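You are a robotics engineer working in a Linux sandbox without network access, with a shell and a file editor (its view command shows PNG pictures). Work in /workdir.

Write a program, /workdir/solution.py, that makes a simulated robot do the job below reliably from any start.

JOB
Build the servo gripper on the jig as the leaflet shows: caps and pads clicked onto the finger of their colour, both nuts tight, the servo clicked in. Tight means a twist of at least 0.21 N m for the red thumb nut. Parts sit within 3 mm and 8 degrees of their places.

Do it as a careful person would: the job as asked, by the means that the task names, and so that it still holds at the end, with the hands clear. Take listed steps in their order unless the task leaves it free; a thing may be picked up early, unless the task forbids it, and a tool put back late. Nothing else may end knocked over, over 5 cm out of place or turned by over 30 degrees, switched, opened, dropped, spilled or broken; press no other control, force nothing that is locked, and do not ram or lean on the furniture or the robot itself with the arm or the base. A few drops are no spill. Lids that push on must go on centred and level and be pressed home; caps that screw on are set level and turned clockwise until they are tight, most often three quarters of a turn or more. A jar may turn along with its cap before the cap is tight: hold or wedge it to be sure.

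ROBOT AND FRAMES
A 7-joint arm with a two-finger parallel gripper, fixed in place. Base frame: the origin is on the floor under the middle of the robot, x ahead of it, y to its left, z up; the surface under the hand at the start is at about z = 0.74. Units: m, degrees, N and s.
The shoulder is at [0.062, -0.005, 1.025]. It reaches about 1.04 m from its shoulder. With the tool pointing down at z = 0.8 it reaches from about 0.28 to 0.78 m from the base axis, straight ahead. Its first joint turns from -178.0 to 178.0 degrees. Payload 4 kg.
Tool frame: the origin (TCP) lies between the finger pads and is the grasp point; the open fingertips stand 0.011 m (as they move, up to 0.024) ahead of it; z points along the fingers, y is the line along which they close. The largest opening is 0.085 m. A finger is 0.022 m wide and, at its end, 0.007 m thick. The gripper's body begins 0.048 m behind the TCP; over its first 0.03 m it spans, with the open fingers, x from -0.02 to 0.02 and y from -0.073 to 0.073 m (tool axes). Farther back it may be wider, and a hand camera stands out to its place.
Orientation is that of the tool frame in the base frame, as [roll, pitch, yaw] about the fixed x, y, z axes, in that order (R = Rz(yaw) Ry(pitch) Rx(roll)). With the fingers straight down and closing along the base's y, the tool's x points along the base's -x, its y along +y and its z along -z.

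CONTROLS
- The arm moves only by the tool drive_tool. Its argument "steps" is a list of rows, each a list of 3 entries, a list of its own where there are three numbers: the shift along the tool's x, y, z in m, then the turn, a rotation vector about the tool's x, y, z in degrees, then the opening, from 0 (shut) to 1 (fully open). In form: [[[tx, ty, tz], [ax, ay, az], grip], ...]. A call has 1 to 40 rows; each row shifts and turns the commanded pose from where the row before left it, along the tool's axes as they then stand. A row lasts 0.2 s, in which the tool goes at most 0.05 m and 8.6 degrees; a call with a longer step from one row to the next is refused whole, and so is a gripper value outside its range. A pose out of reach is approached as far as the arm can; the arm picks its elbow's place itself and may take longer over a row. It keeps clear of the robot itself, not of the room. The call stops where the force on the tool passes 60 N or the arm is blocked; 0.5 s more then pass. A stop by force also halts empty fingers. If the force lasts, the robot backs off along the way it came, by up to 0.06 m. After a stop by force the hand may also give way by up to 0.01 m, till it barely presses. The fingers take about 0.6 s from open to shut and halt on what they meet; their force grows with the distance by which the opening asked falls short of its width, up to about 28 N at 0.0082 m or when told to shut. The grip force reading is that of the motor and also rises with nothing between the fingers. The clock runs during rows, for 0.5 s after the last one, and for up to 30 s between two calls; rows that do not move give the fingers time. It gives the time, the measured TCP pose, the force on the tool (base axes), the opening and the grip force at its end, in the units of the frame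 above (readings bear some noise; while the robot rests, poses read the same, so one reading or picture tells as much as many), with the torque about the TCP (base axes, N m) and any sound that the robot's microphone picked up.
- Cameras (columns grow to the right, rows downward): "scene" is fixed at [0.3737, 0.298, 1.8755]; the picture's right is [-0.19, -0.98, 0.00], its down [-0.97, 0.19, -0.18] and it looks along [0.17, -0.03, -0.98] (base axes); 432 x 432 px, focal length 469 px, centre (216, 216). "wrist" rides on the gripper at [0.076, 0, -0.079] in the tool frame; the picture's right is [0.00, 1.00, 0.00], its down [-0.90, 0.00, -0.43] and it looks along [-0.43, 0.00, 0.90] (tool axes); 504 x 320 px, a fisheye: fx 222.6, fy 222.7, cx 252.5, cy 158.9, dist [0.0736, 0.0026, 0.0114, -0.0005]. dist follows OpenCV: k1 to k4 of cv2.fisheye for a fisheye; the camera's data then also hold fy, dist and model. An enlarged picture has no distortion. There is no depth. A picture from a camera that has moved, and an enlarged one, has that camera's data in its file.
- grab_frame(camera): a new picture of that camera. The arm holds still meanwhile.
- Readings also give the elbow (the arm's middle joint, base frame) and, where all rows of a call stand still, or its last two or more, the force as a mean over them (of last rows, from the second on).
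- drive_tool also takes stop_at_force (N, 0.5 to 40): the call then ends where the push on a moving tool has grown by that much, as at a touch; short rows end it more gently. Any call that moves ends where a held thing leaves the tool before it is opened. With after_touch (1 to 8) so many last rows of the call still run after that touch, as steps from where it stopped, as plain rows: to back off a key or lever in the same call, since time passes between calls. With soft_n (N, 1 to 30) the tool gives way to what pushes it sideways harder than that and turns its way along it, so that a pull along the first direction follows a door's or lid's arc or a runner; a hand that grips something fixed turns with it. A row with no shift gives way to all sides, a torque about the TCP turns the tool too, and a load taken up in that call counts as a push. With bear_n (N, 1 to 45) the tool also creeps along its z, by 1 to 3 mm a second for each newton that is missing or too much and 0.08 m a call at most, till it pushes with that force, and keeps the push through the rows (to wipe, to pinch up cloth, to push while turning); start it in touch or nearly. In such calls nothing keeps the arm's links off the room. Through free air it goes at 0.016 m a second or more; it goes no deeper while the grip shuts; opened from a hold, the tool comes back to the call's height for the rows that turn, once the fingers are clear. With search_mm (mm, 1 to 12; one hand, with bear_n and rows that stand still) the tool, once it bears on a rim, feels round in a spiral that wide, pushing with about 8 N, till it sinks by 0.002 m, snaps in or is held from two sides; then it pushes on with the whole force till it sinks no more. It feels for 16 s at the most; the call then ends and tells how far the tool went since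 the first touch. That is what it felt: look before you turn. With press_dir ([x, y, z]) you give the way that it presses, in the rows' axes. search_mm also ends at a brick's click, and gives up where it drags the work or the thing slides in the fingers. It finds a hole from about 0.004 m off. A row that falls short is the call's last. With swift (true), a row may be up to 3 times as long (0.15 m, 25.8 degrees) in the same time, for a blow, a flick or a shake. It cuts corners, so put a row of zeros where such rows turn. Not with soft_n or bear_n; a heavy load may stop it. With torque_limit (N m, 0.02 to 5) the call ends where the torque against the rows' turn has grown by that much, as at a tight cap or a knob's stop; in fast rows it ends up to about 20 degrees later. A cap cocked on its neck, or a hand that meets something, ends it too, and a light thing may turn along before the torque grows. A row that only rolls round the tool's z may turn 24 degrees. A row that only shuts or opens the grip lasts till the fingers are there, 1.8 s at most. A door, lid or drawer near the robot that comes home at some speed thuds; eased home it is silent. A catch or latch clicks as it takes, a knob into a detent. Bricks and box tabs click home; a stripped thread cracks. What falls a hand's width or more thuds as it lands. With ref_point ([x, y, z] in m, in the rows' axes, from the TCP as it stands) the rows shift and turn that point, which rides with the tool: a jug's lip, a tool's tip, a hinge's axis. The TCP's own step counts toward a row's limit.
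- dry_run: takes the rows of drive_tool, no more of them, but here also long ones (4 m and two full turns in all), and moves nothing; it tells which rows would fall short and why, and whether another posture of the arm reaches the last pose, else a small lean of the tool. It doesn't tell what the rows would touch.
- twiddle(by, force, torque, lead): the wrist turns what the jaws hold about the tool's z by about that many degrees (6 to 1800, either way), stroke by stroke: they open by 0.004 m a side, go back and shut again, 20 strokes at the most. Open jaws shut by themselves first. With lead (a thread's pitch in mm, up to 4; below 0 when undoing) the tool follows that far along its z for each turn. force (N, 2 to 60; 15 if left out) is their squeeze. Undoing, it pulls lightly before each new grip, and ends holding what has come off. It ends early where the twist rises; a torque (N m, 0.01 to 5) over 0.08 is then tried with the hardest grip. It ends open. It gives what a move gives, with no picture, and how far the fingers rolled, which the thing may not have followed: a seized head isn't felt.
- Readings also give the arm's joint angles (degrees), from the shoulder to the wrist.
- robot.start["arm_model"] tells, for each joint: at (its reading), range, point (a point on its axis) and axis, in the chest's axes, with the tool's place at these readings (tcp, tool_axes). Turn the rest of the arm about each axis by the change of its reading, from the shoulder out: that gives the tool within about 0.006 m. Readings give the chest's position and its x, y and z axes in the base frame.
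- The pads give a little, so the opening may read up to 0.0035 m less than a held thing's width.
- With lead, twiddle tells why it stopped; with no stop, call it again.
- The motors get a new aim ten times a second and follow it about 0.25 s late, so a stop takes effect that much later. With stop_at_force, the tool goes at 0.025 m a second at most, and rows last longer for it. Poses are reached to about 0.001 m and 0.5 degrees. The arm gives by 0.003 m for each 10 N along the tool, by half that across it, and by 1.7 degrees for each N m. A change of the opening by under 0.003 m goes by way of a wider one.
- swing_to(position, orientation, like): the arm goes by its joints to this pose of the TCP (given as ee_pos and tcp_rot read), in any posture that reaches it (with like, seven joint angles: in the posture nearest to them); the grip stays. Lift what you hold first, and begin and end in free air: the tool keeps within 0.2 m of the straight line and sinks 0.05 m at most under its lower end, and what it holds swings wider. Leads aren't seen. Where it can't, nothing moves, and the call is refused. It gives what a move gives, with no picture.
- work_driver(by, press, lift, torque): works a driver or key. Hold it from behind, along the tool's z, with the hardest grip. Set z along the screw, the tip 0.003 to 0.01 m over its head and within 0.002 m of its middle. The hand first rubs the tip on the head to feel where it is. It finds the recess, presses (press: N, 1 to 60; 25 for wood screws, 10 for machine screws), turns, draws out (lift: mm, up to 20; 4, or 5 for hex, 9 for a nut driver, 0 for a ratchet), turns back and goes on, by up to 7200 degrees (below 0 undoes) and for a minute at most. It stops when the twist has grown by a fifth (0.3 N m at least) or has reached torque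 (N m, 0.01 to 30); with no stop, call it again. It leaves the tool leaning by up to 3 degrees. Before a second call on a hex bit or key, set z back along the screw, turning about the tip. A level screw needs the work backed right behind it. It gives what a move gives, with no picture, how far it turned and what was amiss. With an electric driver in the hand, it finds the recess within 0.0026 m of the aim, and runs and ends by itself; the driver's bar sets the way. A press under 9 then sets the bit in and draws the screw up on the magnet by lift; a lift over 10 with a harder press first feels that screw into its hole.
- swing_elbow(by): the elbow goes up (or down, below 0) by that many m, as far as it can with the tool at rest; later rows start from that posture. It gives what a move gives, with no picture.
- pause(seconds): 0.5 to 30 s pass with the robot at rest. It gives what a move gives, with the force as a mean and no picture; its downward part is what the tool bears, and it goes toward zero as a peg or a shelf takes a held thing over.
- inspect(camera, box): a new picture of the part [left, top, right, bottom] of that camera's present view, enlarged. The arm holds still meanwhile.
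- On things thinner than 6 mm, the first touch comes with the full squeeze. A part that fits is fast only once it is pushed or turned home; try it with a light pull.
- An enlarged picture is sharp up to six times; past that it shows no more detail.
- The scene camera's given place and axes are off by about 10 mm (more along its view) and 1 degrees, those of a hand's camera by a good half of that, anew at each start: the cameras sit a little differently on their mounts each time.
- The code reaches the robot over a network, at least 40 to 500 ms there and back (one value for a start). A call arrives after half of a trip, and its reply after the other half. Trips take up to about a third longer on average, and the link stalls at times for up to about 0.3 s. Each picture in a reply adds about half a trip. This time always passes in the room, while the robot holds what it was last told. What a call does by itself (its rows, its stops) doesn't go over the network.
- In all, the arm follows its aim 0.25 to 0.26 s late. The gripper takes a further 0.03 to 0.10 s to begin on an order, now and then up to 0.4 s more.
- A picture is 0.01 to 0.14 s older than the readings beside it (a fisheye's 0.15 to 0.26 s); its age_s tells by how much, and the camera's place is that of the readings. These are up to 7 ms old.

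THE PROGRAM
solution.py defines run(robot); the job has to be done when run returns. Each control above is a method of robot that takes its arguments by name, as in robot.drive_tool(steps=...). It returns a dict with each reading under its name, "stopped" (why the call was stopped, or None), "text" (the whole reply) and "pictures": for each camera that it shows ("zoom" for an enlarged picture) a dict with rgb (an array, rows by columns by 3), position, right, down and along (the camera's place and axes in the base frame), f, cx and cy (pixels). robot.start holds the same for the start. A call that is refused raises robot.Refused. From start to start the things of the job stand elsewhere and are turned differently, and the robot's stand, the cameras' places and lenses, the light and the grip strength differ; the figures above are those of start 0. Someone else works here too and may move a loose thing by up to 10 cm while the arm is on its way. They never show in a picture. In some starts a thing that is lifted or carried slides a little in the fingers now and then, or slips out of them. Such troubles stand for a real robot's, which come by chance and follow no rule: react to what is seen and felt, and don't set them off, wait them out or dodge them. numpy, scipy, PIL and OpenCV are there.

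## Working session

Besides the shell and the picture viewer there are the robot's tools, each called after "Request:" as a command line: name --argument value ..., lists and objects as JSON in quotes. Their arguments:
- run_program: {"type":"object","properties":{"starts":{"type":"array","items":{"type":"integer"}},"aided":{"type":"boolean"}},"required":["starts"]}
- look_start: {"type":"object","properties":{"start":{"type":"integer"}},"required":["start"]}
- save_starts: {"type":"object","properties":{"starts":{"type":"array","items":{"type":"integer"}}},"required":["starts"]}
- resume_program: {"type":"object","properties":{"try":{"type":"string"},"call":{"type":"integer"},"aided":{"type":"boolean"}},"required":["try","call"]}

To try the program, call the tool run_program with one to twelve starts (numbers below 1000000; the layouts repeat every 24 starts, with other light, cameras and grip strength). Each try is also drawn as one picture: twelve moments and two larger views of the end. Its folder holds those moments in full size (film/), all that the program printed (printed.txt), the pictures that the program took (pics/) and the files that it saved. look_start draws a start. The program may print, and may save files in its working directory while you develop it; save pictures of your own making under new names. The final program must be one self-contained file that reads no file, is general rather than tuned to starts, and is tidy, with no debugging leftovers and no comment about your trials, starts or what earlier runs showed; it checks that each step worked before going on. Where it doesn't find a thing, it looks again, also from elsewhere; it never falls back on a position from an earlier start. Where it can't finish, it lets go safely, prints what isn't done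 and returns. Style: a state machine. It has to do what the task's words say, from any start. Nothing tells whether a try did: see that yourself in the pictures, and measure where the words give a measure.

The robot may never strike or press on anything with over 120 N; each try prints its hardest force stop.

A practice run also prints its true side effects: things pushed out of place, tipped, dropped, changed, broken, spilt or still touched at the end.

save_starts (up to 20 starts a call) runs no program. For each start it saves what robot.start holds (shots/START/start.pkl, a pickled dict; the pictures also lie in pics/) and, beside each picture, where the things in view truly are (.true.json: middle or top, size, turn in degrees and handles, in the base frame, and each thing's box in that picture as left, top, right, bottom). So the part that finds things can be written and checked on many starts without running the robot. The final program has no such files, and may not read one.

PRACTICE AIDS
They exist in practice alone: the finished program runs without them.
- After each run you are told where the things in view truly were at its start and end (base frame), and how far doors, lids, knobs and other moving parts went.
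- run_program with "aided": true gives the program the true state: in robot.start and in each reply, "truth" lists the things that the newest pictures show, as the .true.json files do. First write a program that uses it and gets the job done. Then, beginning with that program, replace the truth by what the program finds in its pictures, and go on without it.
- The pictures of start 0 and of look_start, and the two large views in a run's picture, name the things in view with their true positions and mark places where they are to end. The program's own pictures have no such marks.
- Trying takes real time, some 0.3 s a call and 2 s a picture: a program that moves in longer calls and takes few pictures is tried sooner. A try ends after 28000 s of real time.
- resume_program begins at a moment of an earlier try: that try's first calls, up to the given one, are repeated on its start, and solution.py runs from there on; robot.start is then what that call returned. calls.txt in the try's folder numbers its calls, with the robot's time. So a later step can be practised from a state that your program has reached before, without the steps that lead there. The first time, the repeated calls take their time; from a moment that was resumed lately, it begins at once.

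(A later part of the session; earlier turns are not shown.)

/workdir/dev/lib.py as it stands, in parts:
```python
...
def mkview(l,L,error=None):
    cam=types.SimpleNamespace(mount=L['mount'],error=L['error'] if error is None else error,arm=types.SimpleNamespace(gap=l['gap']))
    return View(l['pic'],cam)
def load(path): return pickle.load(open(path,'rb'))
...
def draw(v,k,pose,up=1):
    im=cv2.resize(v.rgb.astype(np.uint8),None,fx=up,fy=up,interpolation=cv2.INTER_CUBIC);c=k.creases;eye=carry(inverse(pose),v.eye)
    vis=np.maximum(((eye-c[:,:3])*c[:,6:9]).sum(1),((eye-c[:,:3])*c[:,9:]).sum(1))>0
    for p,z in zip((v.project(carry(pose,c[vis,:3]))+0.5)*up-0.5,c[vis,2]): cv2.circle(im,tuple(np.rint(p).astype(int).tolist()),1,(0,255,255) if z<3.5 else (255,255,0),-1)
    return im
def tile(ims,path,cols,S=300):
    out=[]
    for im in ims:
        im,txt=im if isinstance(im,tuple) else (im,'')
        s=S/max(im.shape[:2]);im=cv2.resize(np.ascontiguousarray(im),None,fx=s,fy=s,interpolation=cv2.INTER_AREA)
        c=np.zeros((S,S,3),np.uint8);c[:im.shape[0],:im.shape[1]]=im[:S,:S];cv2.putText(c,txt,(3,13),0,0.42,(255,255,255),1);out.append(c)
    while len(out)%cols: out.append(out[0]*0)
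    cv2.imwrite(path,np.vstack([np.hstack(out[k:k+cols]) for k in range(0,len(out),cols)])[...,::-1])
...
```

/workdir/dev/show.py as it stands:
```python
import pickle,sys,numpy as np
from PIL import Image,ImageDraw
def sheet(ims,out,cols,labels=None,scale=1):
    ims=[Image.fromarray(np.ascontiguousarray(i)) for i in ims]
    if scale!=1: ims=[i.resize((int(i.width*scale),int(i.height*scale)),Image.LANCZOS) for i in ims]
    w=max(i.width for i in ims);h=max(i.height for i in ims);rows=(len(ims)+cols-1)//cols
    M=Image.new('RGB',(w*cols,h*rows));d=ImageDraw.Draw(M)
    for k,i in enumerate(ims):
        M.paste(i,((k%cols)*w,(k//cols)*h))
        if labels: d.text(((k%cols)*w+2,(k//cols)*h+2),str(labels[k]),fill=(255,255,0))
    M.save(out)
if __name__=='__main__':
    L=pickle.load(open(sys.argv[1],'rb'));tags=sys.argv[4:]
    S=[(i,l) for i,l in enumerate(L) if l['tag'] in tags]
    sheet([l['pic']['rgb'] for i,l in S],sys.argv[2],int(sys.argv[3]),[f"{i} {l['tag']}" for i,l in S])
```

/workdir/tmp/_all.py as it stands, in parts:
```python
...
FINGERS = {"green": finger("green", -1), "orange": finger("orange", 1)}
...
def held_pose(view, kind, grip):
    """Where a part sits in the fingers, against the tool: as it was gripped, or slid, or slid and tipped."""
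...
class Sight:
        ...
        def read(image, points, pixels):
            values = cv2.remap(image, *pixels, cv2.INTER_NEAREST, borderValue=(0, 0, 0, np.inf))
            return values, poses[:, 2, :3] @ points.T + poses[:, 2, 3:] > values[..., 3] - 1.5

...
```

```bash
cd /workdir; cat src/f_see.py src/g_fallen.py
```

```text
# ---------------------------------------------------------------- finding parts by colour and shape

HUES = {"red": (-22, 25), "orange": (-62, -22), "brass": (-100, -62), "green": (-170, -115), "blue": (95, 150)}


@dataclass(eq=False)
class Thing:
    """A part and where it was last seen."""
    kind: Kind
    pose: np.ndarray
    score: float = 1.0

    @property
    def centre(self):
        return carry(self.pose, self.kind.middle)

    @property
    def core(self):
        return carry(self.pose, self.kind.core)

    @property
    def rank(self):
        """Of two parts seen in one place, the larger is the likelier: the other may be a piece of it."""
        return self.score + 0.004 * min(self.kind.radius, 75)

    def overlaps(self, other):
        small, large = sorted((self, other), key=lambda thing: thing.kind.radius)
        points = carry(inverse(large.pose) @ small.pose, small.kind.cloud)
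        return (large.kind.top(points) > 0).mean() > 0.15

    def mask(self, view):
        image = np.zeros(view.shape, np.uint8)
        for solid in self.kind.solids:
            for z in np.linspace(solid.low, solid.high, 2 + int((solid.high - solid.low) / 3)):
                pixels = view.project(carry(self.pose, at_height(solid.outline, z)))
                cv2.fillPoly(image, [np.clip(np.rint(pixels), -20000, 20000).astype(np.int32)], 1)
        return image > 0


def tints(view, blur):
    """Red and blue against green, and the brightness, all as logarithms."""
    level = np.log(cv2.GaussianBlur(view.rgb, (0, 0), blur) + 6)
    return level[..., ::2] - level[..., 1:2], level.mean(2)


class Palette:
    """Sorts pixels by colour, with the jig as the standard of white."""

    def __init__(self, view, jig):
        tint, level = tints(view, 1.5)
        hand = view.hand(10)
        zones = [view.paint([carry(jig, at_height(box((0, 30), 105 + d, 135 + d), 0))]) & ~hand for d in (-6, 15, 50)]
        self.white = np.median(tint[zones[0]], 0)
        around = zones[2] & ~zones[1] & (np.abs((tint - self.white).mean(2) + 0.1) < 0.06)
        self.table = np.median(tint[around], 0) - self.white
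        self.level = np.median(level[around])

    def sort(self, view):
        tint, level = tints(view, 0.8)
        tint -= self.white
        hue = np.degrees(np.arctan2(tint[..., 1], tint[..., 0]))
        strength = np.linalg.norm(tint, axis=2)
        masks = {name: (hue > low) & (hue <= high) & (strength > (0.42 if name == "green" else 0.33))
                 for name, (low, high) in HUES.items()}
        share = tint @ self.table / (self.table @ self.table)
        aside = np.linalg.norm(tint - share[..., None] * self.table, axis=2)
        table = (share > 0.55) & (aside < 0.09) & ~masks["green"]
        if table.mean() > 0.05:
            self.level = np.median(level[table])
        grey = (strength < 0.3) & ~(table & (level > self.level - 0.9))
        masks["black"] = grey & (level < self.level - 0.45)
        masks["white"] = grey & ~masks["black"] & (share < 0.55) & (aside < 0.09)
        masks["table"] = table & ~masks["black"]
        return masks


def silhouette(kind, pose, eye, cell, size):
    """The outline that a part hides of the table, seen from the eye, on a grid round its middle."""
    image = np.zeros((size, size), np.uint8)
    centre = carry(pose, kind.middle)[:2]
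    for solid in kind.solids if kind is not SPACER else [Solid(SPACER.outline, 12, 12)]:
        if solid.colour != "":
            for z in np.linspace(solid.low, solid.high, 2 + int((solid.high - solid.low) / 4)):
                points = carry(pose, at_height(solid.outline, z))
                ground = eye[:2] + (points[:, :2] - eye[:2]) * ((eye[2] - pose[2, 3]) / (eye[2] - points[:, 2:]))
                cv2.fillPoly(image, [np.rint(16 * ((ground - centre) / cell + size // 2)).astype(np.int32)], 1, shift=4)
    return image


def match_shape(view, kind, mask, seen, spot, reach):
    """The pose within reach of a spot on the table at which the part best fills the mask, and how well."""
    cell = float(np.clip(kind.radius / 20, 0.7, 2.0))
    slope = np.linalg.norm(spot[:2] - view.eye[:2]) / (view.eye[2] - spot[2] - kind.height)
    half, span = int((1.1 * kind.radius + slope * kind.height + 5) / cell), int(reach / cell) + 1
    steps = cell * np.arange(-half - span, half + span + 1)
    pixels = view.project(np.dstack([*np.meshgrid(steps, steps), np.zeros((len(steps),) * 2)]) + spot)
    known = view.sample(seen.astype(np.float32), pixels)
    filled = view.sample((mask & seen).astype(np.float32), pixels)

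    def at(yaw):
        pose = flat(*spot, yaw) @ flat(*-kind.middle)
        shape = silhouette(kind, pose, view.eye, cell, 2 * half + 1)
        ring = grown(shape, 4 / cell) & ~grown(shape, 1)
        inside, shown, outside = (cv2.matchTemplate(image, zone.astype(np.float32), cv2.TM_CCORR) / zone.sum()
                                  for image, zone in ((filled, shape), (known, shape), (filled, ring)))
        score = inside + 0.3 * (1 - shown) - outside
        row, column = np.unravel_index(score.argmax(), score.shape)
        return score.max(), yaw, flat(cell * (column - span), cell * (row - span), 0) @ pose

    if kind.period < 90:
        return at(0)[::2]
    stride = 8 if kind.radius > 30 else 15
    best = max(map(at, np.arange(0, kind.period, stride)), key=lambda found: found[0])
    return max(map(at, best[1] + stride * np.linspace(-0.5, 0.5, 5)), key=lambda found: found[0])[::2]


def blobs_like(view, masks, seen, kind):
    """Patches of the part's colour and roughly its size that the table surrounds: mask, patch and its spot."""
    mask = masks[kind.colour] & seen
    if kind.colour == "black":
        mask |= masks["white"] & seen
    elif kind in FINGERS.values():
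        gap = min(15, 9 * view.focal / (view.eye[2] - TABLE_Z))
        mask |= grown(grown(mask, gap), -gap) & ~masks["table"] & seen
    count, labels, stats, middles = cv2.connectedComponentsWithStats(mask.astype(np.uint8))
    area = cv2.contourArea(kind.outline.astype(np.float32))
    for label in np.flatnonzero(stats[1:, cv2.CC_STAT_AREA] > 25) + 1:
        spot = np.r_[view.ground(middles[label], TABLE_Z + kind.height / 2)[0, :2], TABLE_Z]
        scale, blob = view.scale(spot), labels == label
        if scale < 0.35 or not 0.35 < (blob & masks[kind.colour]).sum() / scale ** 2 / area < 5:
            continue
        near = grown(blob, min(2 * scale, 4))
        border = grown(near, min(4 * scale, 10)) & ~near & seen
        cut = near[[0, -1]].any() or near[:, [0, -1]].any() or (near & view.hand(6)).any()
        if (border & masks["table"]).sum() > 0.3 * border.sum() and not (cut and kind.radius < 40):
            yield mask, blob, spot


def with_horn(view, masks, thing):
    """The servo, turned so that its white horn is where the picture has it; None if it has none."""
    horn = SERVO.solids[-1]
    poses = [thing.pose, thing.pose @ flat(0, 0, 0, 180)]
    points = along(horn.outline, horn.high, 2)[0] * (0.6, 1, 1)
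    shares = [view.pick(masks["white"], view.project(carry(pose, points))).mean() for pose in poses]
    return Thing(SERVO, poses[np.argmax(shares)], thing.score + 0.1) if max(shares) > 0.5 else None


def find_things(view, masks, seen):
    """The parts that stand on the table, as far as the picture shows them."""
    found = []
    for kind in KINDS:
        for mask, blob, spot in blobs_like(view, masks, seen, kind):
            score, pose = match_shape(view, kind, mask, seen, spot, 6 + 0.4 * kind.radius)
            thing = Thing(kind, pose, score)
            thing = with_horn(view, masks, thing) if kind is SERVO else thing
            if thing and thing.score > 0.68:
                found.append((thing, blob))
    things, taken = [], np.zeros(view.shape, bool)
    for thing, blob in sorted(found, key=lambda pair: -pair[0].rank):
        shape = thing.mask(view)
        if (shape & taken).sum() < 0.4 * shape.sum():
            things.append(thing)
            taken |= grown(shape, 2)
    return things


# ---------------------------------------------------------------- measuring a part by its edges

ON_TABLE = (5, 5, 0.01, 0.01, 0.01, 5)


def model_edges(view, kind, pose, metal=False):
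    """Points of the part's edges that the camera can see, with their normals and directions, in its frame."""
    eye = carry(inverse(pose), view.eye)
    spacing = float(np.clip(kind.radius / 20, 0.8, 3))
    edges = [along(outline, z, min(spacing, 1.2)) for outline, z in kind.rims]
    for solid in kind.solids:
        if solid.sharp and (solid.colour != "" or metal or solid is kind.solids[0]):
            top, normals = along(solid.outline, solid.high, spacing)
            side = (solid.high - solid.low) * ((eye - top) * normals).sum(1) / (eye[2] - solid.high)
            plain = (side < 0) | (side > 1.5)
            edges.append((top[plain], normals[plain]))
            if solid.colour != "" or solid is kind.solids[0]:
                edges.append((at_height(top[side > 0, :2], solid.low), normals[side > 0]))
    points, normals = (np.vstack(part) for part in zip(*edges))
    rays = (eye - points) / (eye - points)[:, 2:]
    way = (points + 0.4 * normals)[:, None] + np.arange(1, kind.height + 1)[:, None] * rays[:, None]
    free = (kind.top(way) < way[..., 2] + 0.01).all(1)
    world = carry(pose, points)
    between = np.abs(carry(inverse(view.tool), world)[:, 1]) < view.gap / 2 - 1
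    in_hand = between & (carry(inverse(view.tool), world)[:, 2] < tip_depth(view.gap) + 15)
    pixels = view.project(world)
    free &= view.holds(pixels, 3) & (in_hand | ~view.pick(view.hand(4), pixels))
    return points[free], np.stack([normals, np.cross((0, 0, 1), normals)], 1)[free]


def edge_scores(view, kind, poses, blur, metal=False):
    """For each pose: how strongly the picture has edges where the part would have them."""
    points, normals = model_edges(view, kind, poses[len(poses) // 2], metal)
    if len(points) < 10:
        return np.zeros(len(poses))
    sigma = max(0.8, blur * view.scale(poses[0][:3, 3]))
    image = cv2.GaussianBlur(view.level, (0, 0), sigma) * sigma
    first = poses[len(poses) // 2]
    ways = view.project(carry(first, points + 0.1 * normals[:, 1])) - view.project(carry(first, points))
    ways /= np.linalg.norm(ways, axis=1)[:, None] + 1e-9
    pixels = view.project(points @ poses[:, :3, :3].transpose(0, 2, 1) + poses[:, None, :3, 3])
    across, down = (view.sample(np.gradient(image, axis=axis), pixels) for axis in (1, 0))
    strength = np.linalg.norm(across * ways[:, 1:] - down * ways[:, :1], axis=2)
    return (strength / (strength + 0.06)).mean(1)


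def fit_edges(view, kind, pose, spread, pivot=None, reaches=(1.0, 0.6)):
    """Fits a part's pose to the picture's edges. spread: how far it may shift and turn about the pivot's axes.

    Returns the pose and the share of the edges that were found.
    """
    pivot = pose @ flat(*kind.middle) if pivot is None else pivot
    local, spread, x, share = inverse(pivot) @ pose, np.array(spread, float), np.zeros(6), 0.0
    for reach in reaches:
        points, normals = model_edges(view, kind, pose)
        if len(points) < 12:
            return pose, 0.0
        scale = view.scale(carry(pose, kind.middle))
        pixels, across, offsets, values, inside = view.profiles(
            view.level, carry(pose, points), normals @ pose[:3, :3].T, reach * scale + 3)
        slope = np.linalg.norm(ndimage.gaussian_filter1d(values, 2, axis=1, order=1, mode="nearest"), axis=2)
        offset, strength = peaks(slope[:, 3:-3], offsets[3:-3], 1 / (1 + (offsets[3:-3] / (reach * scale + 1)) ** 2))
        good = inside & (strength > 0.008)
        found, weight = pixels + offset[:, None] * across, np.minimum(strength / 0.03, 1) * good

        def misses(x):
            return ((view.project(carry(pivot @ nudge(x * spread) @ local, points)) - found) * across).sum(1) / scale

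        for _ in range(4):
            robust = np.sqrt(weight / (1 + (misses(x) / (reach / 4)) ** 2) * 30 / len(points)) / 0.12
            x = least_squares(lambda x: np.r_[robust * misses(x), x], x, max_nfev=3).x
        pose = pivot @ nudge(x * spread) @ local
        share = (good & (np.abs(misses(x)) < 0.25 + 0.5 / scale)).sum() / max(inside.sum(), 1)
    return pose, share


def best_of(view, kind, pivot, pose, steps, blur):
    """The pose, among those that the steps about the pivot lead to, that the picture's edges favour."""
    poses = pivot @ nudges(steps) @ (inverse(pivot) @ pose)
    return poses[np.argmax(edge_scores(view, kind, poses, blur))]


def locate(view, kind, pose, reach=3.0):
    """The exact pose of a level part that is near the given one, and the share of its edges found."""
    shifts = np.linspace(-reach, reach, 2 * int(reach / 0.6) + 1)
    swing = kind.period / 2 if kind.period < 90 else min(12, 50 * reach / kind.radius)
    yaws = np.linspace(-swing, swing, 2 * int(swing * kind.radius / 40) + 1)
    pose = best_of(view, kind, pose @ flat(*kind.middle), pose, lattice(shifts, shifts, 0, 0, 0, yaws), 0.4)
    return fit_edges(view, kind, pose, ON_TABLE)


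def settle(view, thing):
    """Measures a part on the table; a plate may lie either way round."""
    fits = [locate(view, thing.kind, thing.pose @ flat(0, 0, 0, yaw))
            for yaw in ((0, 180) if thing.kind in (PALM, COVER) else (0,))]
    return max(fits, key=lambda fit: edge_scores(view, thing.kind, fit[0][None], 0.3, metal=True)[0])


def held_pose(view, kind, grip):
    """Where a part sits in the fingers, against the tool: as it was gripped, or slid, or slid and tipped."""
    pose, pivot = view.tool @ grip, view.tool @ flat(0, 0, tip_depth(view.gap) - 5)
    spin = 8 if 0 < kind.period < 90 else 1
    tip = 1.0 if kind.radius > 30 else 0.3
    steps = lattice(np.arange(-1.5, 1.6, 0.5), (-0.5, 0, 0.5), 0, 0, (-tip, 0, tip), np.linspace(-spin, spin, 9))
    fits = [fit_edges(view, kind, best_of(view, kind, pivot, pose, steps, 0.35), (2, 0.5, 0.2, 0.3, tip, spin), pivot)]
    for tips in (np.zeros(1), np.linspace(-20, 20, 27 if kind.radius > 30 else 11)):
        slid = pose
        for size, blur in ((1, 0.6), (0.3, 0.35)):
            steps = size * lattice(np.arange(-12, 12.1, 1), 0, np.arange(-8, 8.1, 1), 0, tips, 0)
            slid = best_of(view, kind, pivot, slid, steps, blur)
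        slid = best_of(view, kind, pivot, slid, lattice(0, (-0.5, 0, 0.5), 0, 0, 0, np.linspace(-spin, spin, 9)), 0.35)
        fits.append(fit_edges(view, kind, slid, (3, 0.5, 3, 0.5, tip + tips.max() / 5, spin), pivot))
    scores = np.array([edge_scores(view, kind, pose[None], 0.25)[0] for pose, _ in fits])
    pose, share = fits[np.argmax(scores - (0, 0.04, 0.06))]
    return inverse(view.tool) @ pose, share


# ---------------------------------------------------------------- finding a part that has fallen

def scenery(view, bench):
    """What a picture should show: a mask for each colour, the height at each pixel and where there are edges."""
    colours, faces = np.zeros((2, *view.shape), np.uint8)
    heights = np.full(view.shape, TABLE_Z, np.float32)
    names = ["table", "black", "white", "", *HUES]
    solids = [(thing, solid) for thing in bench.things for solid in thing.kind.solids]
    layers = [(thing.pose[2, 3] + z, number, z) for number, (thing, solid) in enumerate(solids)
              for z in np.linspace(solid.low, solid.high, 2 + int((solid.high - solid.low) / 1.5))]
    for height, number, z in sorted(layers):
        thing, solid = solids[number]
        pixels = view.project(carry(thing.pose, at_height(solid.outline, z)))
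        outline = [np.clip(np.rint(pixels), -20000, 20000).astype(np.int32)]
        cv2.fillPoly(colours, outline, names.index(thing.kind.colour if solid.colour is None else solid.colour))
        cv2.fillPoly(faces, outline, 1 + 2 * number + int(z == solid.high))
        cv2.fillPoly(heights, outline, height)
    seams = cv2.morphologyEx(faces, cv2.MORPH_GRADIENT, np.ones((3, 3), np.uint8)) > 0
    return {name: colours == index for index, name in enumerate(names)}, heights, seams


class Sight:
    """A picture, set against what is known to stand there: its evidence for a stray part of some kind."""

    def __init__(self, view, bench, kind, spot):
        self.view, self.kind, self.scale = view, kind, view.scale(spot)
        masks = bench.palette.sort(view)
        expected, self.heights, seams = scenery(view, bench)
        grey = masks["white"] | masks["black"] | masks["table"]
        usual = np.any([masks.get(name, grey) & grown(zone, 1.5 * self.scale) for name, zone in expected.items()], 0)
        ground = view.ground(lattice(*map(range, view.shape))[:, ::-1], TABLE_Z).reshape(*view.shape, 3)
        self.blind = view.hand(4) | view.paint([bench.board], 2) | (expected["table"] & ~bench.was_bare(ground))
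        own, white = (np.where(masks[name], np.where(usual, 0.1, 1), np.where(usual, -1, -0.7))
                      for name in (kind.colour, "white"))
        level = cv2.GaussianBlur(view.level.mean(2), (0, 0), 0.8)
        around = cv2.morphologyEx(level * masks[kind.colour], cv2.MORPH_CLOSE, np.ones((int(9 * self.scale) | 1,) * 2))
        hollow = np.clip((around - level) / 0.3 - 0.2, 0, 1)
        hole = np.where(around > 0, 2 * hollow - 0.7, own)
        self.paints = np.dstack([own - 0.4 * hollow, white, hole]).astype(np.float32) * ~self.blind[..., None]
        self.stray = (own > 0.5) & ~self.blind
        self.edge_heights = np.where(self.blind | grown(seams, 0.7 * self.scale), np.inf, self.heights)

    def focus(self, blur):
        """Prepares the evidence, blurred by so many mm."""
        sigma = max(0.8, blur * self.scale)
        self.areas = np.dstack([cv2.GaussianBlur(self.paints, (0, 0), sigma), self.heights])
        fine, coarse = (cv2.GaussianBlur(self.view.level, (0, 0), size * sigma) for size in (1, 2.5))
        down, across = np.gradient(1.6 * sigma * (fine - coarse), axis=(0, 1))
        self.edges = np.dstack([(down * down).sum(2), (down * across).sum(2), (across * across).sum(2),
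                                self.edge_heights]).astype(np.float32)

    def scores(self, poses, count):
        """For each pose: the areas and the edges, in square mm, that speak for it less those that speak against it."""
        view, skin, creases = self.view, self.kind.skin[:count], self.kind.creases[:count]
        local = inverse(view.pose).astype(np.float32) @ poses
        eyes = -np.einsum("nij,ni->nj", local[:, :3, :3], local[:, :3, 3])

        def project(points):
            x, y, z = carry_all(local, points)
            return x / z * float(view.focal) + float(view.centre[0]), y / z * float(view.focal) + float(view.centre[1])

        def facing(points, normals):
            return (eyes @ normals.T - (points * normals).sum(1)) / np.linalg.norm(eyes, axis=1)[:, None]

        def read(image, points, pixels):
            values = cv2.remap(image, *pixels, cv2.INTER_NEAREST, borderValue=(0, 0, 0, np.inf))
            return values, poses[:, 2, :3] @ points.T + poses[:, 2, 3:] > values[..., 3] - 1.5

        values, shown = read(self.areas, skin[:, :3], project(skin[:, :3]))
        paint = values[:, np.arange(len(skin)), np.array([0, 1, 1, 2])[skin[:, 6].astype(int)]]
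        mirrors_table = (skin[:, 6] == PAINTS.index("")) & (poses[:, 2, :3] @ skin[:, 3:6].T < 0.5)
        paint = np.where(shown, paint * ~mirrors_table, -0.1)
        areas = (np.maximum(facing(skin[:, :3], skin[:, 3:6]), 0) * paint).mean(1)
        points = creases[:, :3]
        pixels = project(points)
        x, y = (ahead - here for ahead, here in zip(project(points + creases[:, 3:6]), pixels))
        values, shown = read(self.edges, points, pixels)
        length = np.sqrt(x * x + y * y) + 1e-6
        slope = np.sqrt(np.abs(values[..., 0] * x * x - 2 * values[..., 1] * x * y + values[..., 2] * y * y)) / length
        first, second = facing(points, creases[:, 6:9]), facing(points, creases[:, 9:])
        rounded = (creases[:, 5] > 0) & ((creases[:, 6:9] * creases[:, 9:]).sum(1) > 0.8)
        length *= np.where(rounded, first * second < 0, np.clip(4 * np.maximum(first, second), 0, 1))
        edges = (shown * length * (slope / (slope + 0.04) - 0.4)).mean(1) / self.scale
        return areas * len(self.kind.skin) + 4 * edges * len(self.kind.creases)

    def spill(self, pose):
        """The share of the part's surroundings that has its colour too, though nothing known has."""
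        shape = grown(Thing(self.kind, pose).mask(self.view), 2.5 * self.scale)
        ring = grown(shape, 3 * self.scale) & ~shape
        return (ring & self.stray).sum() / max(ring.sum(), 1)

    def random_points(self, random, count):
        """Points of the scene, most of them where the part's colour strays."""
        weights = (self.stray / (self.stray.sum() + 50) + 0.5 * ~self.blind / self.blind.size + 1e-12).ravel()
        rows, columns = np.unravel_index(random.choice(weights.size, count, p=weights / weights.sum()), self.view.shape)
        return self.view.ground(np.c_[columns, rows], self.heights[rows, columns] + 10)


class Fall:
    """Finds the poses, resting on what is known to stand near a spot, in which pictures show a stray part."""

    def __init__(self, sights, bench, spot, reach):
        self.sights, self.kind, self.random = sights, sights[0].kind, np.random.default_rng(0)
        self.corner, self.size = spot[:2] - reach, self.kind.radius + 5
        grid = at_height(lattice(*[range(2 * reach)] * 2)[:, ::-1] + self.corner, 0)
        heights = np.full(len(grid), TABLE_Z)
        for thing in bench.things:
            tops = thing.kind.top(carry(inverse(thing.pose), grid))
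            heights = np.maximum(heights, (tops > 0) * (tops + thing.pose[2, 3]))
        heights = np.float32(heights).reshape(2 * reach, -1)
        without_pins = ndimage.grey_opening(heights, 9)
        self.ground = np.dstack([ndimage.minimum_filter(without_pins, 3), ndimage.maximum_filter(heights, 3)])

    def clearances(self, poses, count):
        """For each pose: how deep the part sinks into the ground, how high it floats, and if the ground is level."""
        x, y, z = carry_all(poses, np.vstack([self.kind.skin[:count, :3], self.kind.creases[:count, :3]]))
        ground = cv2.remap(self.ground, x - float(self.corner[0]), y - float(self.corner[1]), cv2.INTER_NEAREST,
                           borderMode=cv2.BORDER_REPLICATE)
        sunk = np.partition(ground[..., 0] - z, -1 - count // 25, axis=1)[:, -1 - count // 25]
        return sunk, (z - ground[..., 1]).min(1), np.ptp(ground[..., 1], axis=1) < 1

    def scores(self, poses, count):
        """For each pose: what the pictures have for it, less what a fall has against it; about 1 for a good fit."""
        kind, poses = self.kind, np.float32(poses)
        evidence = np.mean([sight.scores(poses, count) for sight in self.sights], 0) / (len(kind.skin) / 4)
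        sunk, afloat, level = self.clearances(poses, count)
        unsteady = np.degrees(np.arccos(np.clip((poses[:, 2, :3] @ kind.rests.T).max(1), -1, 1)))
        flipped = (poses[:, 2, 2] < 0) & (kind.radius > 30)
        return (evidence - 0.04 * np.clip(sunk - 0.5, 0, 12) - 0.025 * np.clip(afloat - 1, 0, 12) - 0.1 * flipped
                - np.minimum(0.015 * unsteady, np.where(level, 0.5, 0.08)))

    def guesses(self, count):
        """Random poses that touch the ground, most of them in attitudes of rest."""
        kind, random = self.kind, self.random
        ups = random.normal(size=(count, 3))
        share = random.random((count, 1))
        ups = np.where(share < 0.2, ups, np.where(share < 0.6, kind.rests[(ups @ kind.rests.T).argmax(1)], UP))
        ups += random.normal(size=(count, 3)) * np.where(share > 0.8, 0.15, 1e-3)
        axes = np.cross(ups, UP)
        sines = np.linalg.norm(axes, axis=1)[:, None]
        poses = nudges(np.c_[np.zeros((count, 5)), random.uniform(0, 360, count)])
        poses = poses @ nudges(np.c_[0 * axes, axes / sines * np.degrees(np.arctan2(sines, ups[:, 2:]))])
        anchors = kind.skin[random.integers(len(kind.skin), size=count), :3]
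        points = self.sights[random.integers(len(self.sights))].random_points(random, count)
        poses[:, :3, 3] = points - np.einsum("nij,nj->ni", poses[:, :3, :3], anchors)
        return self.dropped(poses)

    def dropped(self, poses):
        poses[:, 2, 3] += self.clearances(np.float32(poses), 100)[0]
        return poses

    def distinct(self, poses, scores, count, spread):
        """The best poses that differ from one another. spread: how much a turn counts, in mm."""
        axes = poses[:, :3, [2] if self.kind.period < 90 else [0, 2]].reshape(len(poses), -1)
        marks = np.c_[poses[:, :3, :3] @ self.kind.core + poses[:, :3, 3], spread * axes]
        kept, scores = [], scores.copy()
        while len(kept) < count and scores.max() > -np.inf:
            kept.append(scores.argmax())
            scores[np.linalg.norm(marks - marks[kept[-1]], axis=1) < (6 if spread else self.size)] = -np.inf
        return poses[kept]

    def leaders(self, poses, scores, count, places):
        """The best few poses, and the best one in each of so many places."""
        return np.vstack([self.distinct(poses, scores, count, self.size), self.distinct(poses, scores, places, 0)])

    def climb(self, poses, blur, strides, count):
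        """Improves each pose by random steps that get shorter."""
        for sight in self.sights:
            sight.focus(blur)
        for stride in strides:
            steps = self.random.normal(size=(24 * len(poses), 6)) * stride * np.repeat([0.7, 60 / self.size], 3)
            steps *= self.random.random(steps.shape) < 0.7
            steps[::2, 2:5] = steps[::24] = 0
            tries, turns = np.repeat(poses, 24, 0), nudges(steps * (0, 0, 0, 1, 1, 1))[:, :3, :3]
            cores = tries[:, :3, :3] @ self.kind.core
            tries[:, :3, 3] += steps[:, :3] + cores - np.einsum("nij,nj->ni", turns, cores)
            tries[:, :3, :3] = turns @ tries[:, :3, :3]
            scores = self.scores(tries, count).reshape(-1, 24)
            poses = tries[24 * np.arange(len(poses)) + scores.argmax(1)]
        return poses, scores.max(1)

    def variants(self, poses):
        """The poses that look much like these: rolled about the part's long axis, and turned end for end."""
        axes = np.linalg.svd(self.kind.skin[:2000, :3] - self.kind.core, full_matrices=False)[2]
        pivot = frame(self.kind.core, axes.T * np.linalg.det(axes))
        turns = nudges(lattice(0, 0, 0, range(0, 360, 45), 0, 0))[:, None] @ nudges(lattice(0, 0, 0, 0, 0, (0, 180)))
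        return self.dropped(np.vstack(poses[:, None] @ pivot @ np.vstack(turns) @ inverse(pivot)))

    def finds(self, count):
        """The best poses in so many different places, as things."""
        for sight in self.sights:
            sight.focus(2.0)
        batches = [self.guesses(3000) for _ in range(12)]
        fits = np.vstack(batches), np.concatenate([self.scores(poses, 80) for poses in batches])
        fits = self.climb(self.leaders(*fits, 100, 6 * count), 1.5, np.geomspace(5, 1.5, 7), 150)
        poses = self.leaders(*fits, 20, 3 * count)
        fits = self.climb(np.vstack([poses, self.variants(poses[:3])]), 1.2, np.geomspace(4, 1, 9), 250)
        fits = self.climb(self.leaders(*fits, 20, 2 * count), 0.8, np.geomspace(2, 0.7, 6), 400)
        poses, scores = self.climb(self.leaders(*fits, 10, count), 0.4, np.geomspace(1.2, 0.25, 12), 800)
        scores -= [np.mean([sight.spill(pose) for sight in self.sights]) for pose in poses]
        return [Thing(self.kind, self.kind.alike(pose)[0], self.scores(pose[None], 2000)[0])
                for pose in self.distinct(poses, scores, count, 0)]
```

```bash
cd /workdir/runs; ls | tail -30; awk '/^== 1 /,/^== 2 /' 015_start26/detail.txt | cut -c1-230 | head -120
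```

```text
010_start0
011_start0
012_start0
012_start1
012_start2
013_start0
013_start1
013_start3
013_start4
013_start5
013_start6
014_start1
014_start10
014_start11
014_start2
014_start5
014_start7
014_start8
014_start9
015_start24
015_start25
015_start26
015_start27
015_start28
015_start29
015_start30
015_start31
016_start0
017_start24
017_start28
== 1 green finger call 57 clock 134.7 real 239 q [ 23.  41. -10.  90.   9.  50.   8.]
  choose
  approach
   #58 142s d29 F[0.2 0.4 0.5] Tz 0.00 g85.3 at[206 496 842] aim[0.6 -0.9 -0.9 0.0 0.1 -0.0] q7 111 
   #59 144s pause F[0.4 0.2 0.0] Tz 0.01 g85.3 at[206 496 842] aim[0.5 -0.9 -1.1 0.0 0.0 0.1] q7 111 
    settle pic16 share 0.55 score 0.73 at -383.05 -57.10 moved 3.9
  pick builds=True cost 1.1 lean 0 twist -37 open 30 hold [10. 64.]
   #61 154s d30 F[-0.2 0.6 0.3] Tz 0.02 g30.5 rel[-0.4 0.4 -76.0 0.1 -0.2 0.1] aim[-0.4 0.4 -1.0 0.1 -0.2 0.1] q7 -41 
   #62 157s d13 F[0.4 -0.2 -0.5] Tz 0.01 g30.5 rel[0.6 1.2 -14.2 0.1 -0.2 0.1] aim[0.2 0.3 -0.1 0.0 -0.1 0.0] q7 -42 
   #63 158s d1 F[-1.0 0.1 -0.2] Tz 0.03 g30.5 rel[-0.7 -0.3 -14.6 0.1 -0.2 0.1] aim[-0.7 -0.3 -0.6 0.1 -0.2 0.1] q7 -42 
   #64 160s d6 F[0.0 0.5 -0.6] Tz 0.01 g30.5 rel[-0.9 -0.5 -1.0 0.1 -0.2 0.1] aim[-0.9 -0.5 -1.0 0.1 -0.2 0.1] q7 -42 
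   #65 162s d1 F[-0.1 1.0 0.9] Tz -0.01 g20.0 rel[-0.9 -0.4 -0.9 0.1 -0.2 0.1] aim[-0.9 -0.4 -0.9 0.1 -0.2 0.1] q7 -42 
   #66 164s d4 F[-0.5 0.2 -0.9] Tz 0.03 g20.0 rel[-1.4 -1.3 -31.1 0.1 -0.2 0.1] aim[-1.4 -1.3 -1.1 0.1 -0.2 0.1] q7 -42 
  carry_over
   #67 168s d15 F[-0.5 -0.1 -0.2] Tz 0.02 g20.0 at[516 361 796] aim[-0.4 0.3 -1.0 0.2 0.2 -0.3] q7 -28 
  align
   #68 169s pause F[-0.1 0.2 -0.2] Tz 0.00 g20.0 at[516 361 796] aim[-0.4 0.2 -1.1 0.2 0.2 -0.3] q7 -28 
    held_pose pic17 share 0.56 mid-shift(tool) -0.48 -0.18 0.12 turn 0.02 -0.73 0.47 gap 20.0
  insert
   #70 173s d4 F[-0.9 -0.4 -0.4] Tz -0.02 g20.0 rel[-1.5 0.1 -10.9 -0.2 0.1 -0.3] aim[-0.5 0.0 -0.3 -0.1 0.0 -0.1] q7 -28 
   #71 174s d1 F[0.4 0.1 -0.6] Tz 0.02 g20.0 rel[0.1 0.4 -9.6 0.2 -0.1 0.1] aim[-0.1 0.4 0.4 0.2 -0.1 0.1] q7 -28 
   #72 176s d5 F[-1.0 -0.2 0.5] Tz -0.06 g20.0 rel[0.3 -0.4 -7.8 0.0 -0.4 0.0] aim[0.0 0.0 0.0 0.0 0.0 0.0] q7 -28 STOP5
   #73 178s d4 F[0.5 -0.2 -0.1] Tz 0.01 g20.0 rel[0.9 -0.4 -20.9 0.2 0.1 0.1] aim[0.4 -0.0 -0.9 0.2 0.5 0.1] q7 -28 
  align
   #74 180s pause F[-0.5 -0.5 -0.9] Tz 0.01 g20.0 at[517 361 795] aim[0.3 0.1 -0.6 0.2 0.5 0.1] q7 -28 
    held_pose pic18 share 0.55 mid-shift(tool) -0.11 -0.33 0.06 turn 0.06 -0.26 0.09 gap 20.0
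  insert
   #76 184s d4 F[-0.7 0.1 -1.1] Tz 0.01 g20.0 rel[0.1 0.8 -10.4 -0.0 0.5 0.1] aim[-0.0 0.2 -0.1 -0.0 0.2 0.0] q7 -29 
   #77 185s d1 F[0.9 -0.4 -1.0] Tz -0.01 g20.0 rel[0.2 -0.2 -9.3 0.2 -0.1 0.1] aim[0.0 -0.2 0.7 0.2 -0.1 0.1] q7 -28 
   #78 187s d5 F[-0.3 -0.3 1.4] Tz 0.02 g20.0 rel[0.9 -0.1 -8.4 0.2 0.0 0.1] aim[0.0 0.0 0.0 0.0 0.0 0.0] q7 -28 STOP5
   #79 199s d3 F[-2.0 -1.4 9.1] Tz -0.02 g20.0 rel[-4.5 -7.8 -7.8 0.1 0.3 -0.2] aim[0.0 0.0 0.0 0.0 0.0 0.0] q7 -29 the tool went since the first touch: [-0.0066, 0.0067, -0.0005]
   #80 201s d4 F[-0.2 -0.2 -0.4] Tz 0.02 g20.0 rel[-5.9 -6.8 -14.3 -0.0 0.0 -0.6] aim[-1.6 0.9 5.8 -0.1 -0.3 -0.4] q7 -29 
  align
   #81 202s pause F[-1.0 -0.4 -0.8] Tz 0.03 g20.0 at[509 366 789] aim[-1.6 0.8 5.7 -0.1 -0.3 -0.4] q7 -29 
    held_pose pic19 share 0.58 mid-shift(tool) -0.16 0.17 -0.00 turn -0.05 -1.87 -0.51 gap 20.0
  insert
   #83 206s d6 F[0.3 1.0 -0.6] Tz 0.00 g20.0 rel[-1.5 -1.3 -8.4 0.0 -0.9 -0.7] aim[0.0 0.0 0.0 0.0 0.0 0.0] q7 -29 STOP6
   #84 208s d4 F[0.1 -0.3 -0.4] Tz 0.00 g20.0 rel[-0.5 -2.0 -19.3 0.1 -0.6 -0.3] aim[0.4 -0.7 0.7 0.1 0.3 0.4] q7 -29 
  align
   #85 210s pause F[-0.7 0.3 -0.8] Tz -0.01 g20.0 at[514 362 794] aim[0.2 -0.6 1.0 0.1 0.3 0.4] q7 -29 
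    held_pose pic20 share 0.59 mid-shift(tool) 0.12 -0.06 -0.10 turn -0.04 0.16 0.00 gap 20.0
  insert
   #87 214s d5 F[1.0 -0.4 0.1] Tz 0.02 g20.0 rel[0.4 -0.7 -9.1 0.2 -0.1 0.2] aim[-0.0 -0.2 0.3 0.0 -0.0 0.1] q7 -30 
   #88 215s d1 F[-0.6 0.7 -0.1] Tz 0.02 g20.0 rel[0.3 -0.2 -10.2 -0.0 0.6 0.2] aim[-0.1 -0.1 -0.1 -0.0 0.3 0.1] q7 -30 
   #89 216s d1 F[-0.1 0.1 -0.5] Tz -0.02 g20.0 rel[0.1 -0.1 -9.7 -0.2 0.1 0.2] aim[-0.3 -0.1 0.3 -0.2 0.1 0.2] q7 -30 
   #90 219s d5 F[-0.1 -0.5 0.8] Tz -0.02 g20.0 rel[0.5 0.1 -8.7 -0.3 -0.0 0.2] aim[0.0 0.0 0.0 0.0 0.0 0.0] q7 -30 STOP5
   #91 236s d3 F[0.6 -0.8 7.3] Tz 0.01 g20.0 rel[0.6 -1.0 -8.2 -0.3 -0.0 1.4] aim[0.0 0.0 0.0 0.0 0.0 0.0] q7 -31 the tool went since the first touch: [-0.0001, 0.0008, -0.0002]
   #92 238s d4 F[-0.6 0.2 -1.3] Tz -0.03 g20.0 rel[0.3 -0.5 -14.8 -0.3 -0.0 0.5] aim[-0.9 0.5 5.2 -0.1 0.0 -0.9] q7 -30 
  recover
   #93 240s d5 F[0.3 -0.1 -0.4] Tz -0.01 g20.0 at[515 361 819] aim[-1.4 0.4 5.1 -0.1 0.0 -0.9] q7 -30 
  park
   #94 244s d10 F[-0.1 0.3 -0.8] Tz -0.01 g20.0 at[371 373 792] aim[-4.3 1.5 4.7 0.2 0.3 -0.7] q7 -9 
   #95 246s d6 F[-0.3 -0.1 -0.8] Tz -0.05 g20.0 at[372 374 767] aim[0.0 0.0 0.0 0.0 0.0 0.0] q7 -9 STOP6
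   #96 248s d1 F[0.1 -0.2 0.7] Tz 0.01 g34.1 at[372 374 767] aim[0.0 0.0 0.0 0.0 0.0 0.0] q7 -9 
   #97 250s d5 F[-0.6 0.3 0.0] Tz -0.03 g34.1 at[369 371 842] aim[-0.1 -1.0 0.2 0.0 0.1 -0.0] q7 -8 
  choose
  approach
   #98 252s d4 F[0.3 0.6 0.3] Tz 0.02 g85.2 at[372 378 841] aim[-0.8 -0.6 -0.2 -0.2 0.1 -0.3] q7 -8 
   #99 253s pause F[-0.1 0.3 0.3] Tz -0.01 g85.2 at[372 378 841] aim[-0.8 -0.6 -0.3 -0.2 0.1 -0.2] q7 -8 
    settle pic21 share 0.83 score 0.86 at -190.94 17.04 moved 1.4
  pick builds=True cost 2.7 lean 0 twist 1 open 30 hold [10. 64.]
   #101 258s d5 F[0.6 0.0 0.1] Tz 0.05 g30.1 rel[1.0 -1.5 -75.1 -0.0 -0.3 -0.0] aim[1.0 -1.5 -0.1 -0.0 -0.3 -0.0] q7 -6 
   #102 261s d13 F[-0.1 0.6 0.2] Tz 0.01 g30.1 rel[1.0 -1.0 -13.6 -0.0 -0.4 -0.0] aim[0.3 -0.3 0.1 -0.0 -0.1 -0.0] q7 -7 
   #103 263s d1 F[0.5 -0.4 0.1] Tz -0.01 g30.1 rel[0.3 -1.2 -14.1 -0.2 0.2 -0.0] aim[0.2 -0.6 -0.0 -0.1 0.1 -0.0] q7 -8 
   #104 264s d1 F[0.6 0.6 0.5] Tz -0.04 g30.1 rel[0.1 -0.1 -13.9 -0.2 0.2 -0.0] aim[0.1 -0.1 0.1 -0.2 0.2 -0.0] q7 -8 
   #105 266s d6 F[1.1 -0.5 0.4] Tz 0.02 g30.1 rel[-0.9 0.5 -0.6 -0.2 0.2 -0.0] aim[-0.9 0.5 -0.6 -0.2 0.2 -0.0] q7 -8 
   #106 267s d1 F[-0.2 0.5 0.0] Tz -0.01 g20.0 rel[-0.9 0.5 -0.7 -0.2 0.2 -0.0] aim[-0.9 0.5 -0.7 -0.2 0.2 -0.0] q7 -8 
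   #107 269s d4 F[0.5 -0.4 0.1] Tz 0.02 g20.0 rel[0.1 1.1 -29.7 -0.2 0.2 -0.1] aim[0.1 1.1 0.3 -0.2 0.2 -0.1] q7 -7 
  carry_over
   #108 275s d24 F[0.9 0.0 -0.6] Tz -0.03 g20.0 at[518 361 794] aim[-0.2 -0.7 0.3 0.0 -0.1 0.0] q7 124 
  align
   #109 276s pause F[-0.1 -0.9 -0.4] Tz 0.00 g20.0 at[518 361 794] aim[-0.1 -0.6 0.4 0.0 -0.1 0.0] q7 124 
    held_pose pic22 share 0.82 mid-shift(tool) -0.07 -0.02 0.30 turn 0.03 -0.29 -0.10 gap 20.0
  insert
   #111 280s d4 F[-0.3 -0.1 -0.5] Tz -0.01 g20.0 rel[-0.4 -0.3 -8.6 0.0 -0.3 -0.1] aim[-0.1 -0.1 0.4 0.0 -0.1 -0.0] q7 124 
   #112 281s d1 F[-0.6 -0.2 -0.7] Tz 0.01 g20.0 rel[0.5 0.0 -10.2 -0.3 0.3 -0.1] aim[0.2 0.0 -0.1 -0.1 0.2 -0.0] q7 124 
   #113 283s d1 F[0.9 0.5 -0.1] Tz -0.02 g20.0 rel[-0.4 -0.1 -10.6 0.2 0.1 -0.1] aim[-0.4 -0.1 -0.6 0.2 0.1 -0.1] q7 124 
   #114 284s d5 F[0.2 -0.1 -0.3] Tz 0.01 g20.0 rel[-0.1 -0.3 -4.9 0.2 0.1 -0.1] aim[-0.1 -0.3 -0.4 0.2 0.1 -0.1] q7 124 
   #115 286s d4 F[-0.2 0.2 2.1] Tz 0.01 g20.0 rel[-0.1 0.0 0.2 0.1 -0.1 -0.1] aim[-0.1 0.0 -1.8 0.1 -0.1 -0.1] q7 124 
  release
   #116 287s d1 F[-0.6 -0.4 -0.3] Tz 0.05 g20.0 rel[-0.0 -0.1 -0.2 0.1 0.0 -0.1] aim[0.0 -0.1 -0.4 0.1 0.0 -0.1] q7 124 
   #117 289s d1 F[-0.2 -0.3 0.2] Tz -0.01 g29.9 rel[-0.2 0.2 -0.8 0.1 -0.1 -0.1] aim[-0.2 0.2 -1.0 0.1 -0.1 -0.1] q7 124 
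   #118 291s d6 F[-0.3 -0.3 -0.1] Tz -0.01 g29.9 rel[1.0 -0.3 -60.3 0.1 -0.1 -0.1] aim[0.7 -0.3 -0.5 0.1 -0.1 -0.1] q7 126 
  check
   #119 292s d1 F[-0.5 0.3 0.4] Tz -0.03 g85.5 at[518 361 835] aim[0.8 -0.4 -0.2 0.1 -0.1 -0.1] q7 126 
    locate green finger pic23 share 0.80 off 0.5 0.5 0.0 -0.0 0.0 -0.0
== 2 orange finger call 120 clock 292.5 real 497 q [ 17.  57. -46.  71.  40.  68. 126.]
```

```bash
cd /workdir; cat dev/lib.py dev/pics.py dev/ed.py
```

```text
import glob,pickle,json,sys,types,time
sys.path.insert(0,'/workdir/dev')
src=''.join(open(f).read() for f in sorted(glob.glob('/workdir/src/[a-z]_*.py')))
open('/workdir/tmp/_all.py','w').write(src)
exec(compile(src,'/workdir/tmp/_all.py','exec'))
from show import sheet
def mkview(l,L,error=None):
    cam=types.SimpleNamespace(mount=L['mount'],error=L['error'] if error is None else error,arm=types.SimpleNamespace(gap=l['gap']))
    return View(l['pic'],cam)
def load(path): return pickle.load(open(path,'rb'))
NAMES={'black palm plate':(PALM,(0,0)),'orange finger':(FINGERS['orange'],(-17,62)),'green finger':(FINGERS['green'],(17,62)),
 'orange gear arm':(GEAR_ARMS['orange'],(23.3,6.5)),'green gear arm':(GEAR_ARMS['green'],(-23,8)),'white link':(LINK,(0,0)),'brass pinion':(PINION,(0,0)),
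 'blue cover plate':(COVER,(0,0)),'metal spacer':(SPACER,(0,0)),'orange retaining cap':(CAPS['orange'],(0,0)),'green retaining cap':(CAPS['green'],(0,0)),
 'orange fingertip pad':(PADS['orange'],(0,0)),'green fingertip pad':(PADS['green'],(0,0)),'red thumb nut':(NUT,(0,0)),'servo':(SERVO,(0,0))}
def truth(s):
    out={}
    for c in ('scene','wrist'):
        for t in json.load(open(f'/workdir/shots/{s}/pics/000_{c}.true.json'))['things']:
            if t['name'] in NAMES:
                k,o=NAMES[t['name']]
                out[(t['name'],tuple(t['centre']))]=(k,flat(t['centre'][0]*1e3,t['centre'][1]*1e3,740,t['yaw'])@flat(-o[0],-o[1],0))
            else: print('unknown',t['name'])
    return list(out.values())
KN={k.name:k for k in KINDS}
def mkbench(S):
    pal=Palette.__new__(Palette);pal.__dict__.update(S['palette'])
    b=Bench.__new__(Bench);b.__dict__.update(S['bench']);b.palette=pal;b.plate=Thing(JIG,raised(b.jig,-JIG_HEIGHT))
    b.loose=[Thing(KN[n],p,s) for n,p,s in S['loose']];b.built=[Thing(KN[n],p,s) for n,p,s in S['built']]
    return b
def draw(v,k,pose,up=1):
    im=cv2.resize(v.rgb.astype(np.uint8),None,fx=up,fy=up,interpolation=cv2.INTER_CUBIC);c=k.creases;eye=carry(inverse(pose),v.eye)
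    vis=np.maximum(((eye-c[:,:3])*c[:,6:9]).sum(1),((eye-c[:,:3])*c[:,9:]).sum(1))>0
    for p,z in zip((v.project(carry(pose,c[vis,:3]))+0.5)*up-0.5,c[vis,2]): cv2.circle(im,tuple(np.rint(p).astype(int).tolist()),1,(0,255,255) if z<3.5 else (255,255,0),-1)
    return im
def tile(ims,path,cols,S=300):
    out=[]
    for im in ims:
        im,txt=im if isinstance(im,tuple) else (im,'')
        s=S/max(im.shape[:2]);im=cv2.resize(np.ascontiguousarray(im),None,fx=s,fy=s,interpolation=cv2.INTER_AREA)
        c=np.zeros((S,S,3),np.uint8);c[:im.shape[0],:im.shape[1]]=im[:S,:S];cv2.putText(c,txt,(3,13),0,0.42,(255,255,255),1);out.append(c)
    while len(out)%cols: out.append(out[0]*0)
    cv2.imwrite(path,np.vstack([np.hstack(out[k:k+cols]) for k in range(0,len(out),cols)])[...,::-1])
def crop(v,k,pose,half=20,S=240,ov=False):
    c=carry(pose,k.skin[:,:3].mean(0));p=v.project(c);r=half*v.scale(c)
    M=np.array([[S/2/r,0,S/2-p[0]*S/2/r],[0,S/2/r,S/2-p[1]*S/2/r]])
    im=cv2.warpAffine(v.rgb.astype(np.uint8),M,(S,S),flags=cv2.INTER_CUBIC)
    if ov:
        cr=k.creases;eye=carry(inverse(pose),v.eye)
        vis=np.maximum(((eye-cr[:,:3])*cr[:,6:9]).sum(1),((eye-cr[:,:3])*cr[:,9:]).sum(1))>0
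        for q,z in zip(v.project(carry(pose,cr[vis,:3]))@M[:,:2].T+M[:,2],cr[vis,2]): cv2.circle(im,tuple(np.rint(q).astype(int).tolist()),1,(0,255,255) if z<3.5 else (255,255,0),-1)
    return im
def show_fits(sel,path,half=None,cols=6,S=240,ov=False):
    ims=[]
    for s,idx in sel:
        L=load(f'/workdir/runs/{s if isinstance(s,str) else "014_start%d"%s}/log.pkl')
        for i in idx:
            f=L['fits'][i];k=KN[f['kind']]
            for p in f['pics']: ims.append((crop(mkview(L['log'][p],L),k,f['pose'],half or k.radius+10,S,ov),f"s{s} f{i} {f['score']:.2f} {angle_between(f['pose'][:3,2],UP):.0f}"))
        del L
    tile(ims,path,cols,S)
import pickle,cv2,numpy as np,sys
# usage: pics.py out cols size run:i,j run:i ...
ims=[];S=int(sys.argv[3]);C=int(sys.argv[2])
for a in sys.argv[4:]:
    r,idx=a.split(':');L=pickle.load(open(f'/workdir/runs/{r}/log.pkl','rb'))
    for i in map(int,idx.split(',')):
        im=np.array(L['log'][i]['pic']['rgb']);s=S/max(im.shape[:2]);im=cv2.resize(im,None,fx=s,fy=s,interpolation=cv2.INTER_AREA)
        c=np.zeros((S,S,3),np.uint8);c[:im.shape[0],:im.shape[1]]=im;cv2.putText(c,f"{r[:3]}s{r[9:]}:{i} {L['log'][i]['tag']}",(5,16),0,0.5,(255,255,0),1);ims.append(c)
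while len(ims)%C: ims.append(ims[0]*0)
cv2.imwrite(sys.argv[1],np.vstack([np.hstack(ims[k:k+C]) for k in range(0,len(ims),C)])[...,::-1])
def sub(path,*pairs):
    s=open(path).read()
    for a,b in pairs:
        assert s.count(a)==1,(path,a,s.count(a))
        s=s.replace(a,b)
    open(path,'w').write(s)
def cut(path,start,end,new):
    s=open(path).read();a=s.index(start);b=s.index(end,a) if end else len(s)
    open(path,'w').write(s[:a]+new+s[b:])
```

```bash
cd /workdir; cat > tmp/i1.py <<'E'
exec(open('/workdir/dev/lib.py').read())
L=load('/workdir/runs/015_start26/log.pkl');ims=[]
k=FINGERS['green']
for i in (16,17,20,21,22):
    l=L['log'][i];v=mkview(l,L)
    if l['tag']=='align':
        g,sh=held_pose(v,k,l['grip']);ims.append((draw(v,k,v.tool@g),f'{i} {sh:.2f}'))
    else: ims.append((v.rgb.astype(np.uint8),str(i)))
    print(i,l['tag'],v.shape)
tile(ims,'/workdir/tmp/a.png',3,520)
E
python3 tmp/i1.py; awk '/^== 2 /,/^== 3 /' runs/015_start27/detail.txt | cut -c1-200 | grep -v '^   #' 
```

```text
16 approach (504, 504)
17 align (504, 504)
20 align (504, 504)
21 approach (504, 504)
22 align (504, 504)
== 2 orange finger call 79 clock 164.1 real 286 q [ 50.  54. -20.  64.  18.  65. -24.]
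  choose
  approach
    settle pic19 share 0.87 score 0.93 at 200.49 -67.71 moved 0.6
  pick builds=True cost 1.5 lean 0 twist 31 open 30 hold [ 0 33]
  carry_over
    FORCED DROP at 147 -9 21 tilt 0
  lost
  look_round
    suspects pic20 ['145 -5 -1 s1.32', '-76 -154 13 s-0.03', '358 273 9 s-0.04', '-207 -106 10 s-0.04', '36 322 11 s-0.06']
  choose
  examine
    fit0 pic23 orange finger score 1.29 tilt 0 at 145 -5 -1 spot 145 -5 -1
  choose
  approach
    settle pic24 share 0.55 score 0.76 at 139.55 16.88 moved 0.8
  pick builds=True cost 4.6 lean 0 twist -128 open 28 hold [-10.  64.]
  carry_over
  align
    held_pose pic25 share 0.61 mid-shift(tool) -0.07 0.09 0.27 turn -0.07 -0.57 0.92 gap 20.5
  insert
  align
    held_pose pic26 share 0.67 mid-shift(tool) -0.09 -0.20 0.15 turn 0.01 -0.11 0.16 gap 20.5
  insert
  align
    held_pose pic27 share 0.60 mid-shift(tool) -0.57 0.11 0.23 turn 0.02 -2.79 -0.19 gap 20.5
  insert
  align
    held_pose pic28 share 0.60 mid-shift(tool) -0.23 0.04 0.12 turn 0.05 -0.31 -0.15 gap 20.5
  insert
  recover
  park
  choose
  approach
    settle pic29 share 0.91 score 0.91 at 240.13 -2.45 moved 1.7
  pick builds=True cost 2.4 lean 0 twist 0 open 30 hold [-10.  64.]
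  carry_over
  align
    held_pose pic30 share 0.80 mid-shift(tool) 0.06 0.36 0.38 turn 0.05 0.08 0.11 gap 19.9
  insert
  release
  check
    locate orange finger pic31 share 0.80 off 0.1 -0.0 -0.0 -0.0 -0.0 -0.2
== 3 green gear arm call 173 clock 372.7 real 617 q [  53.   55.   21.   60.  -19.   68. -133.]
```

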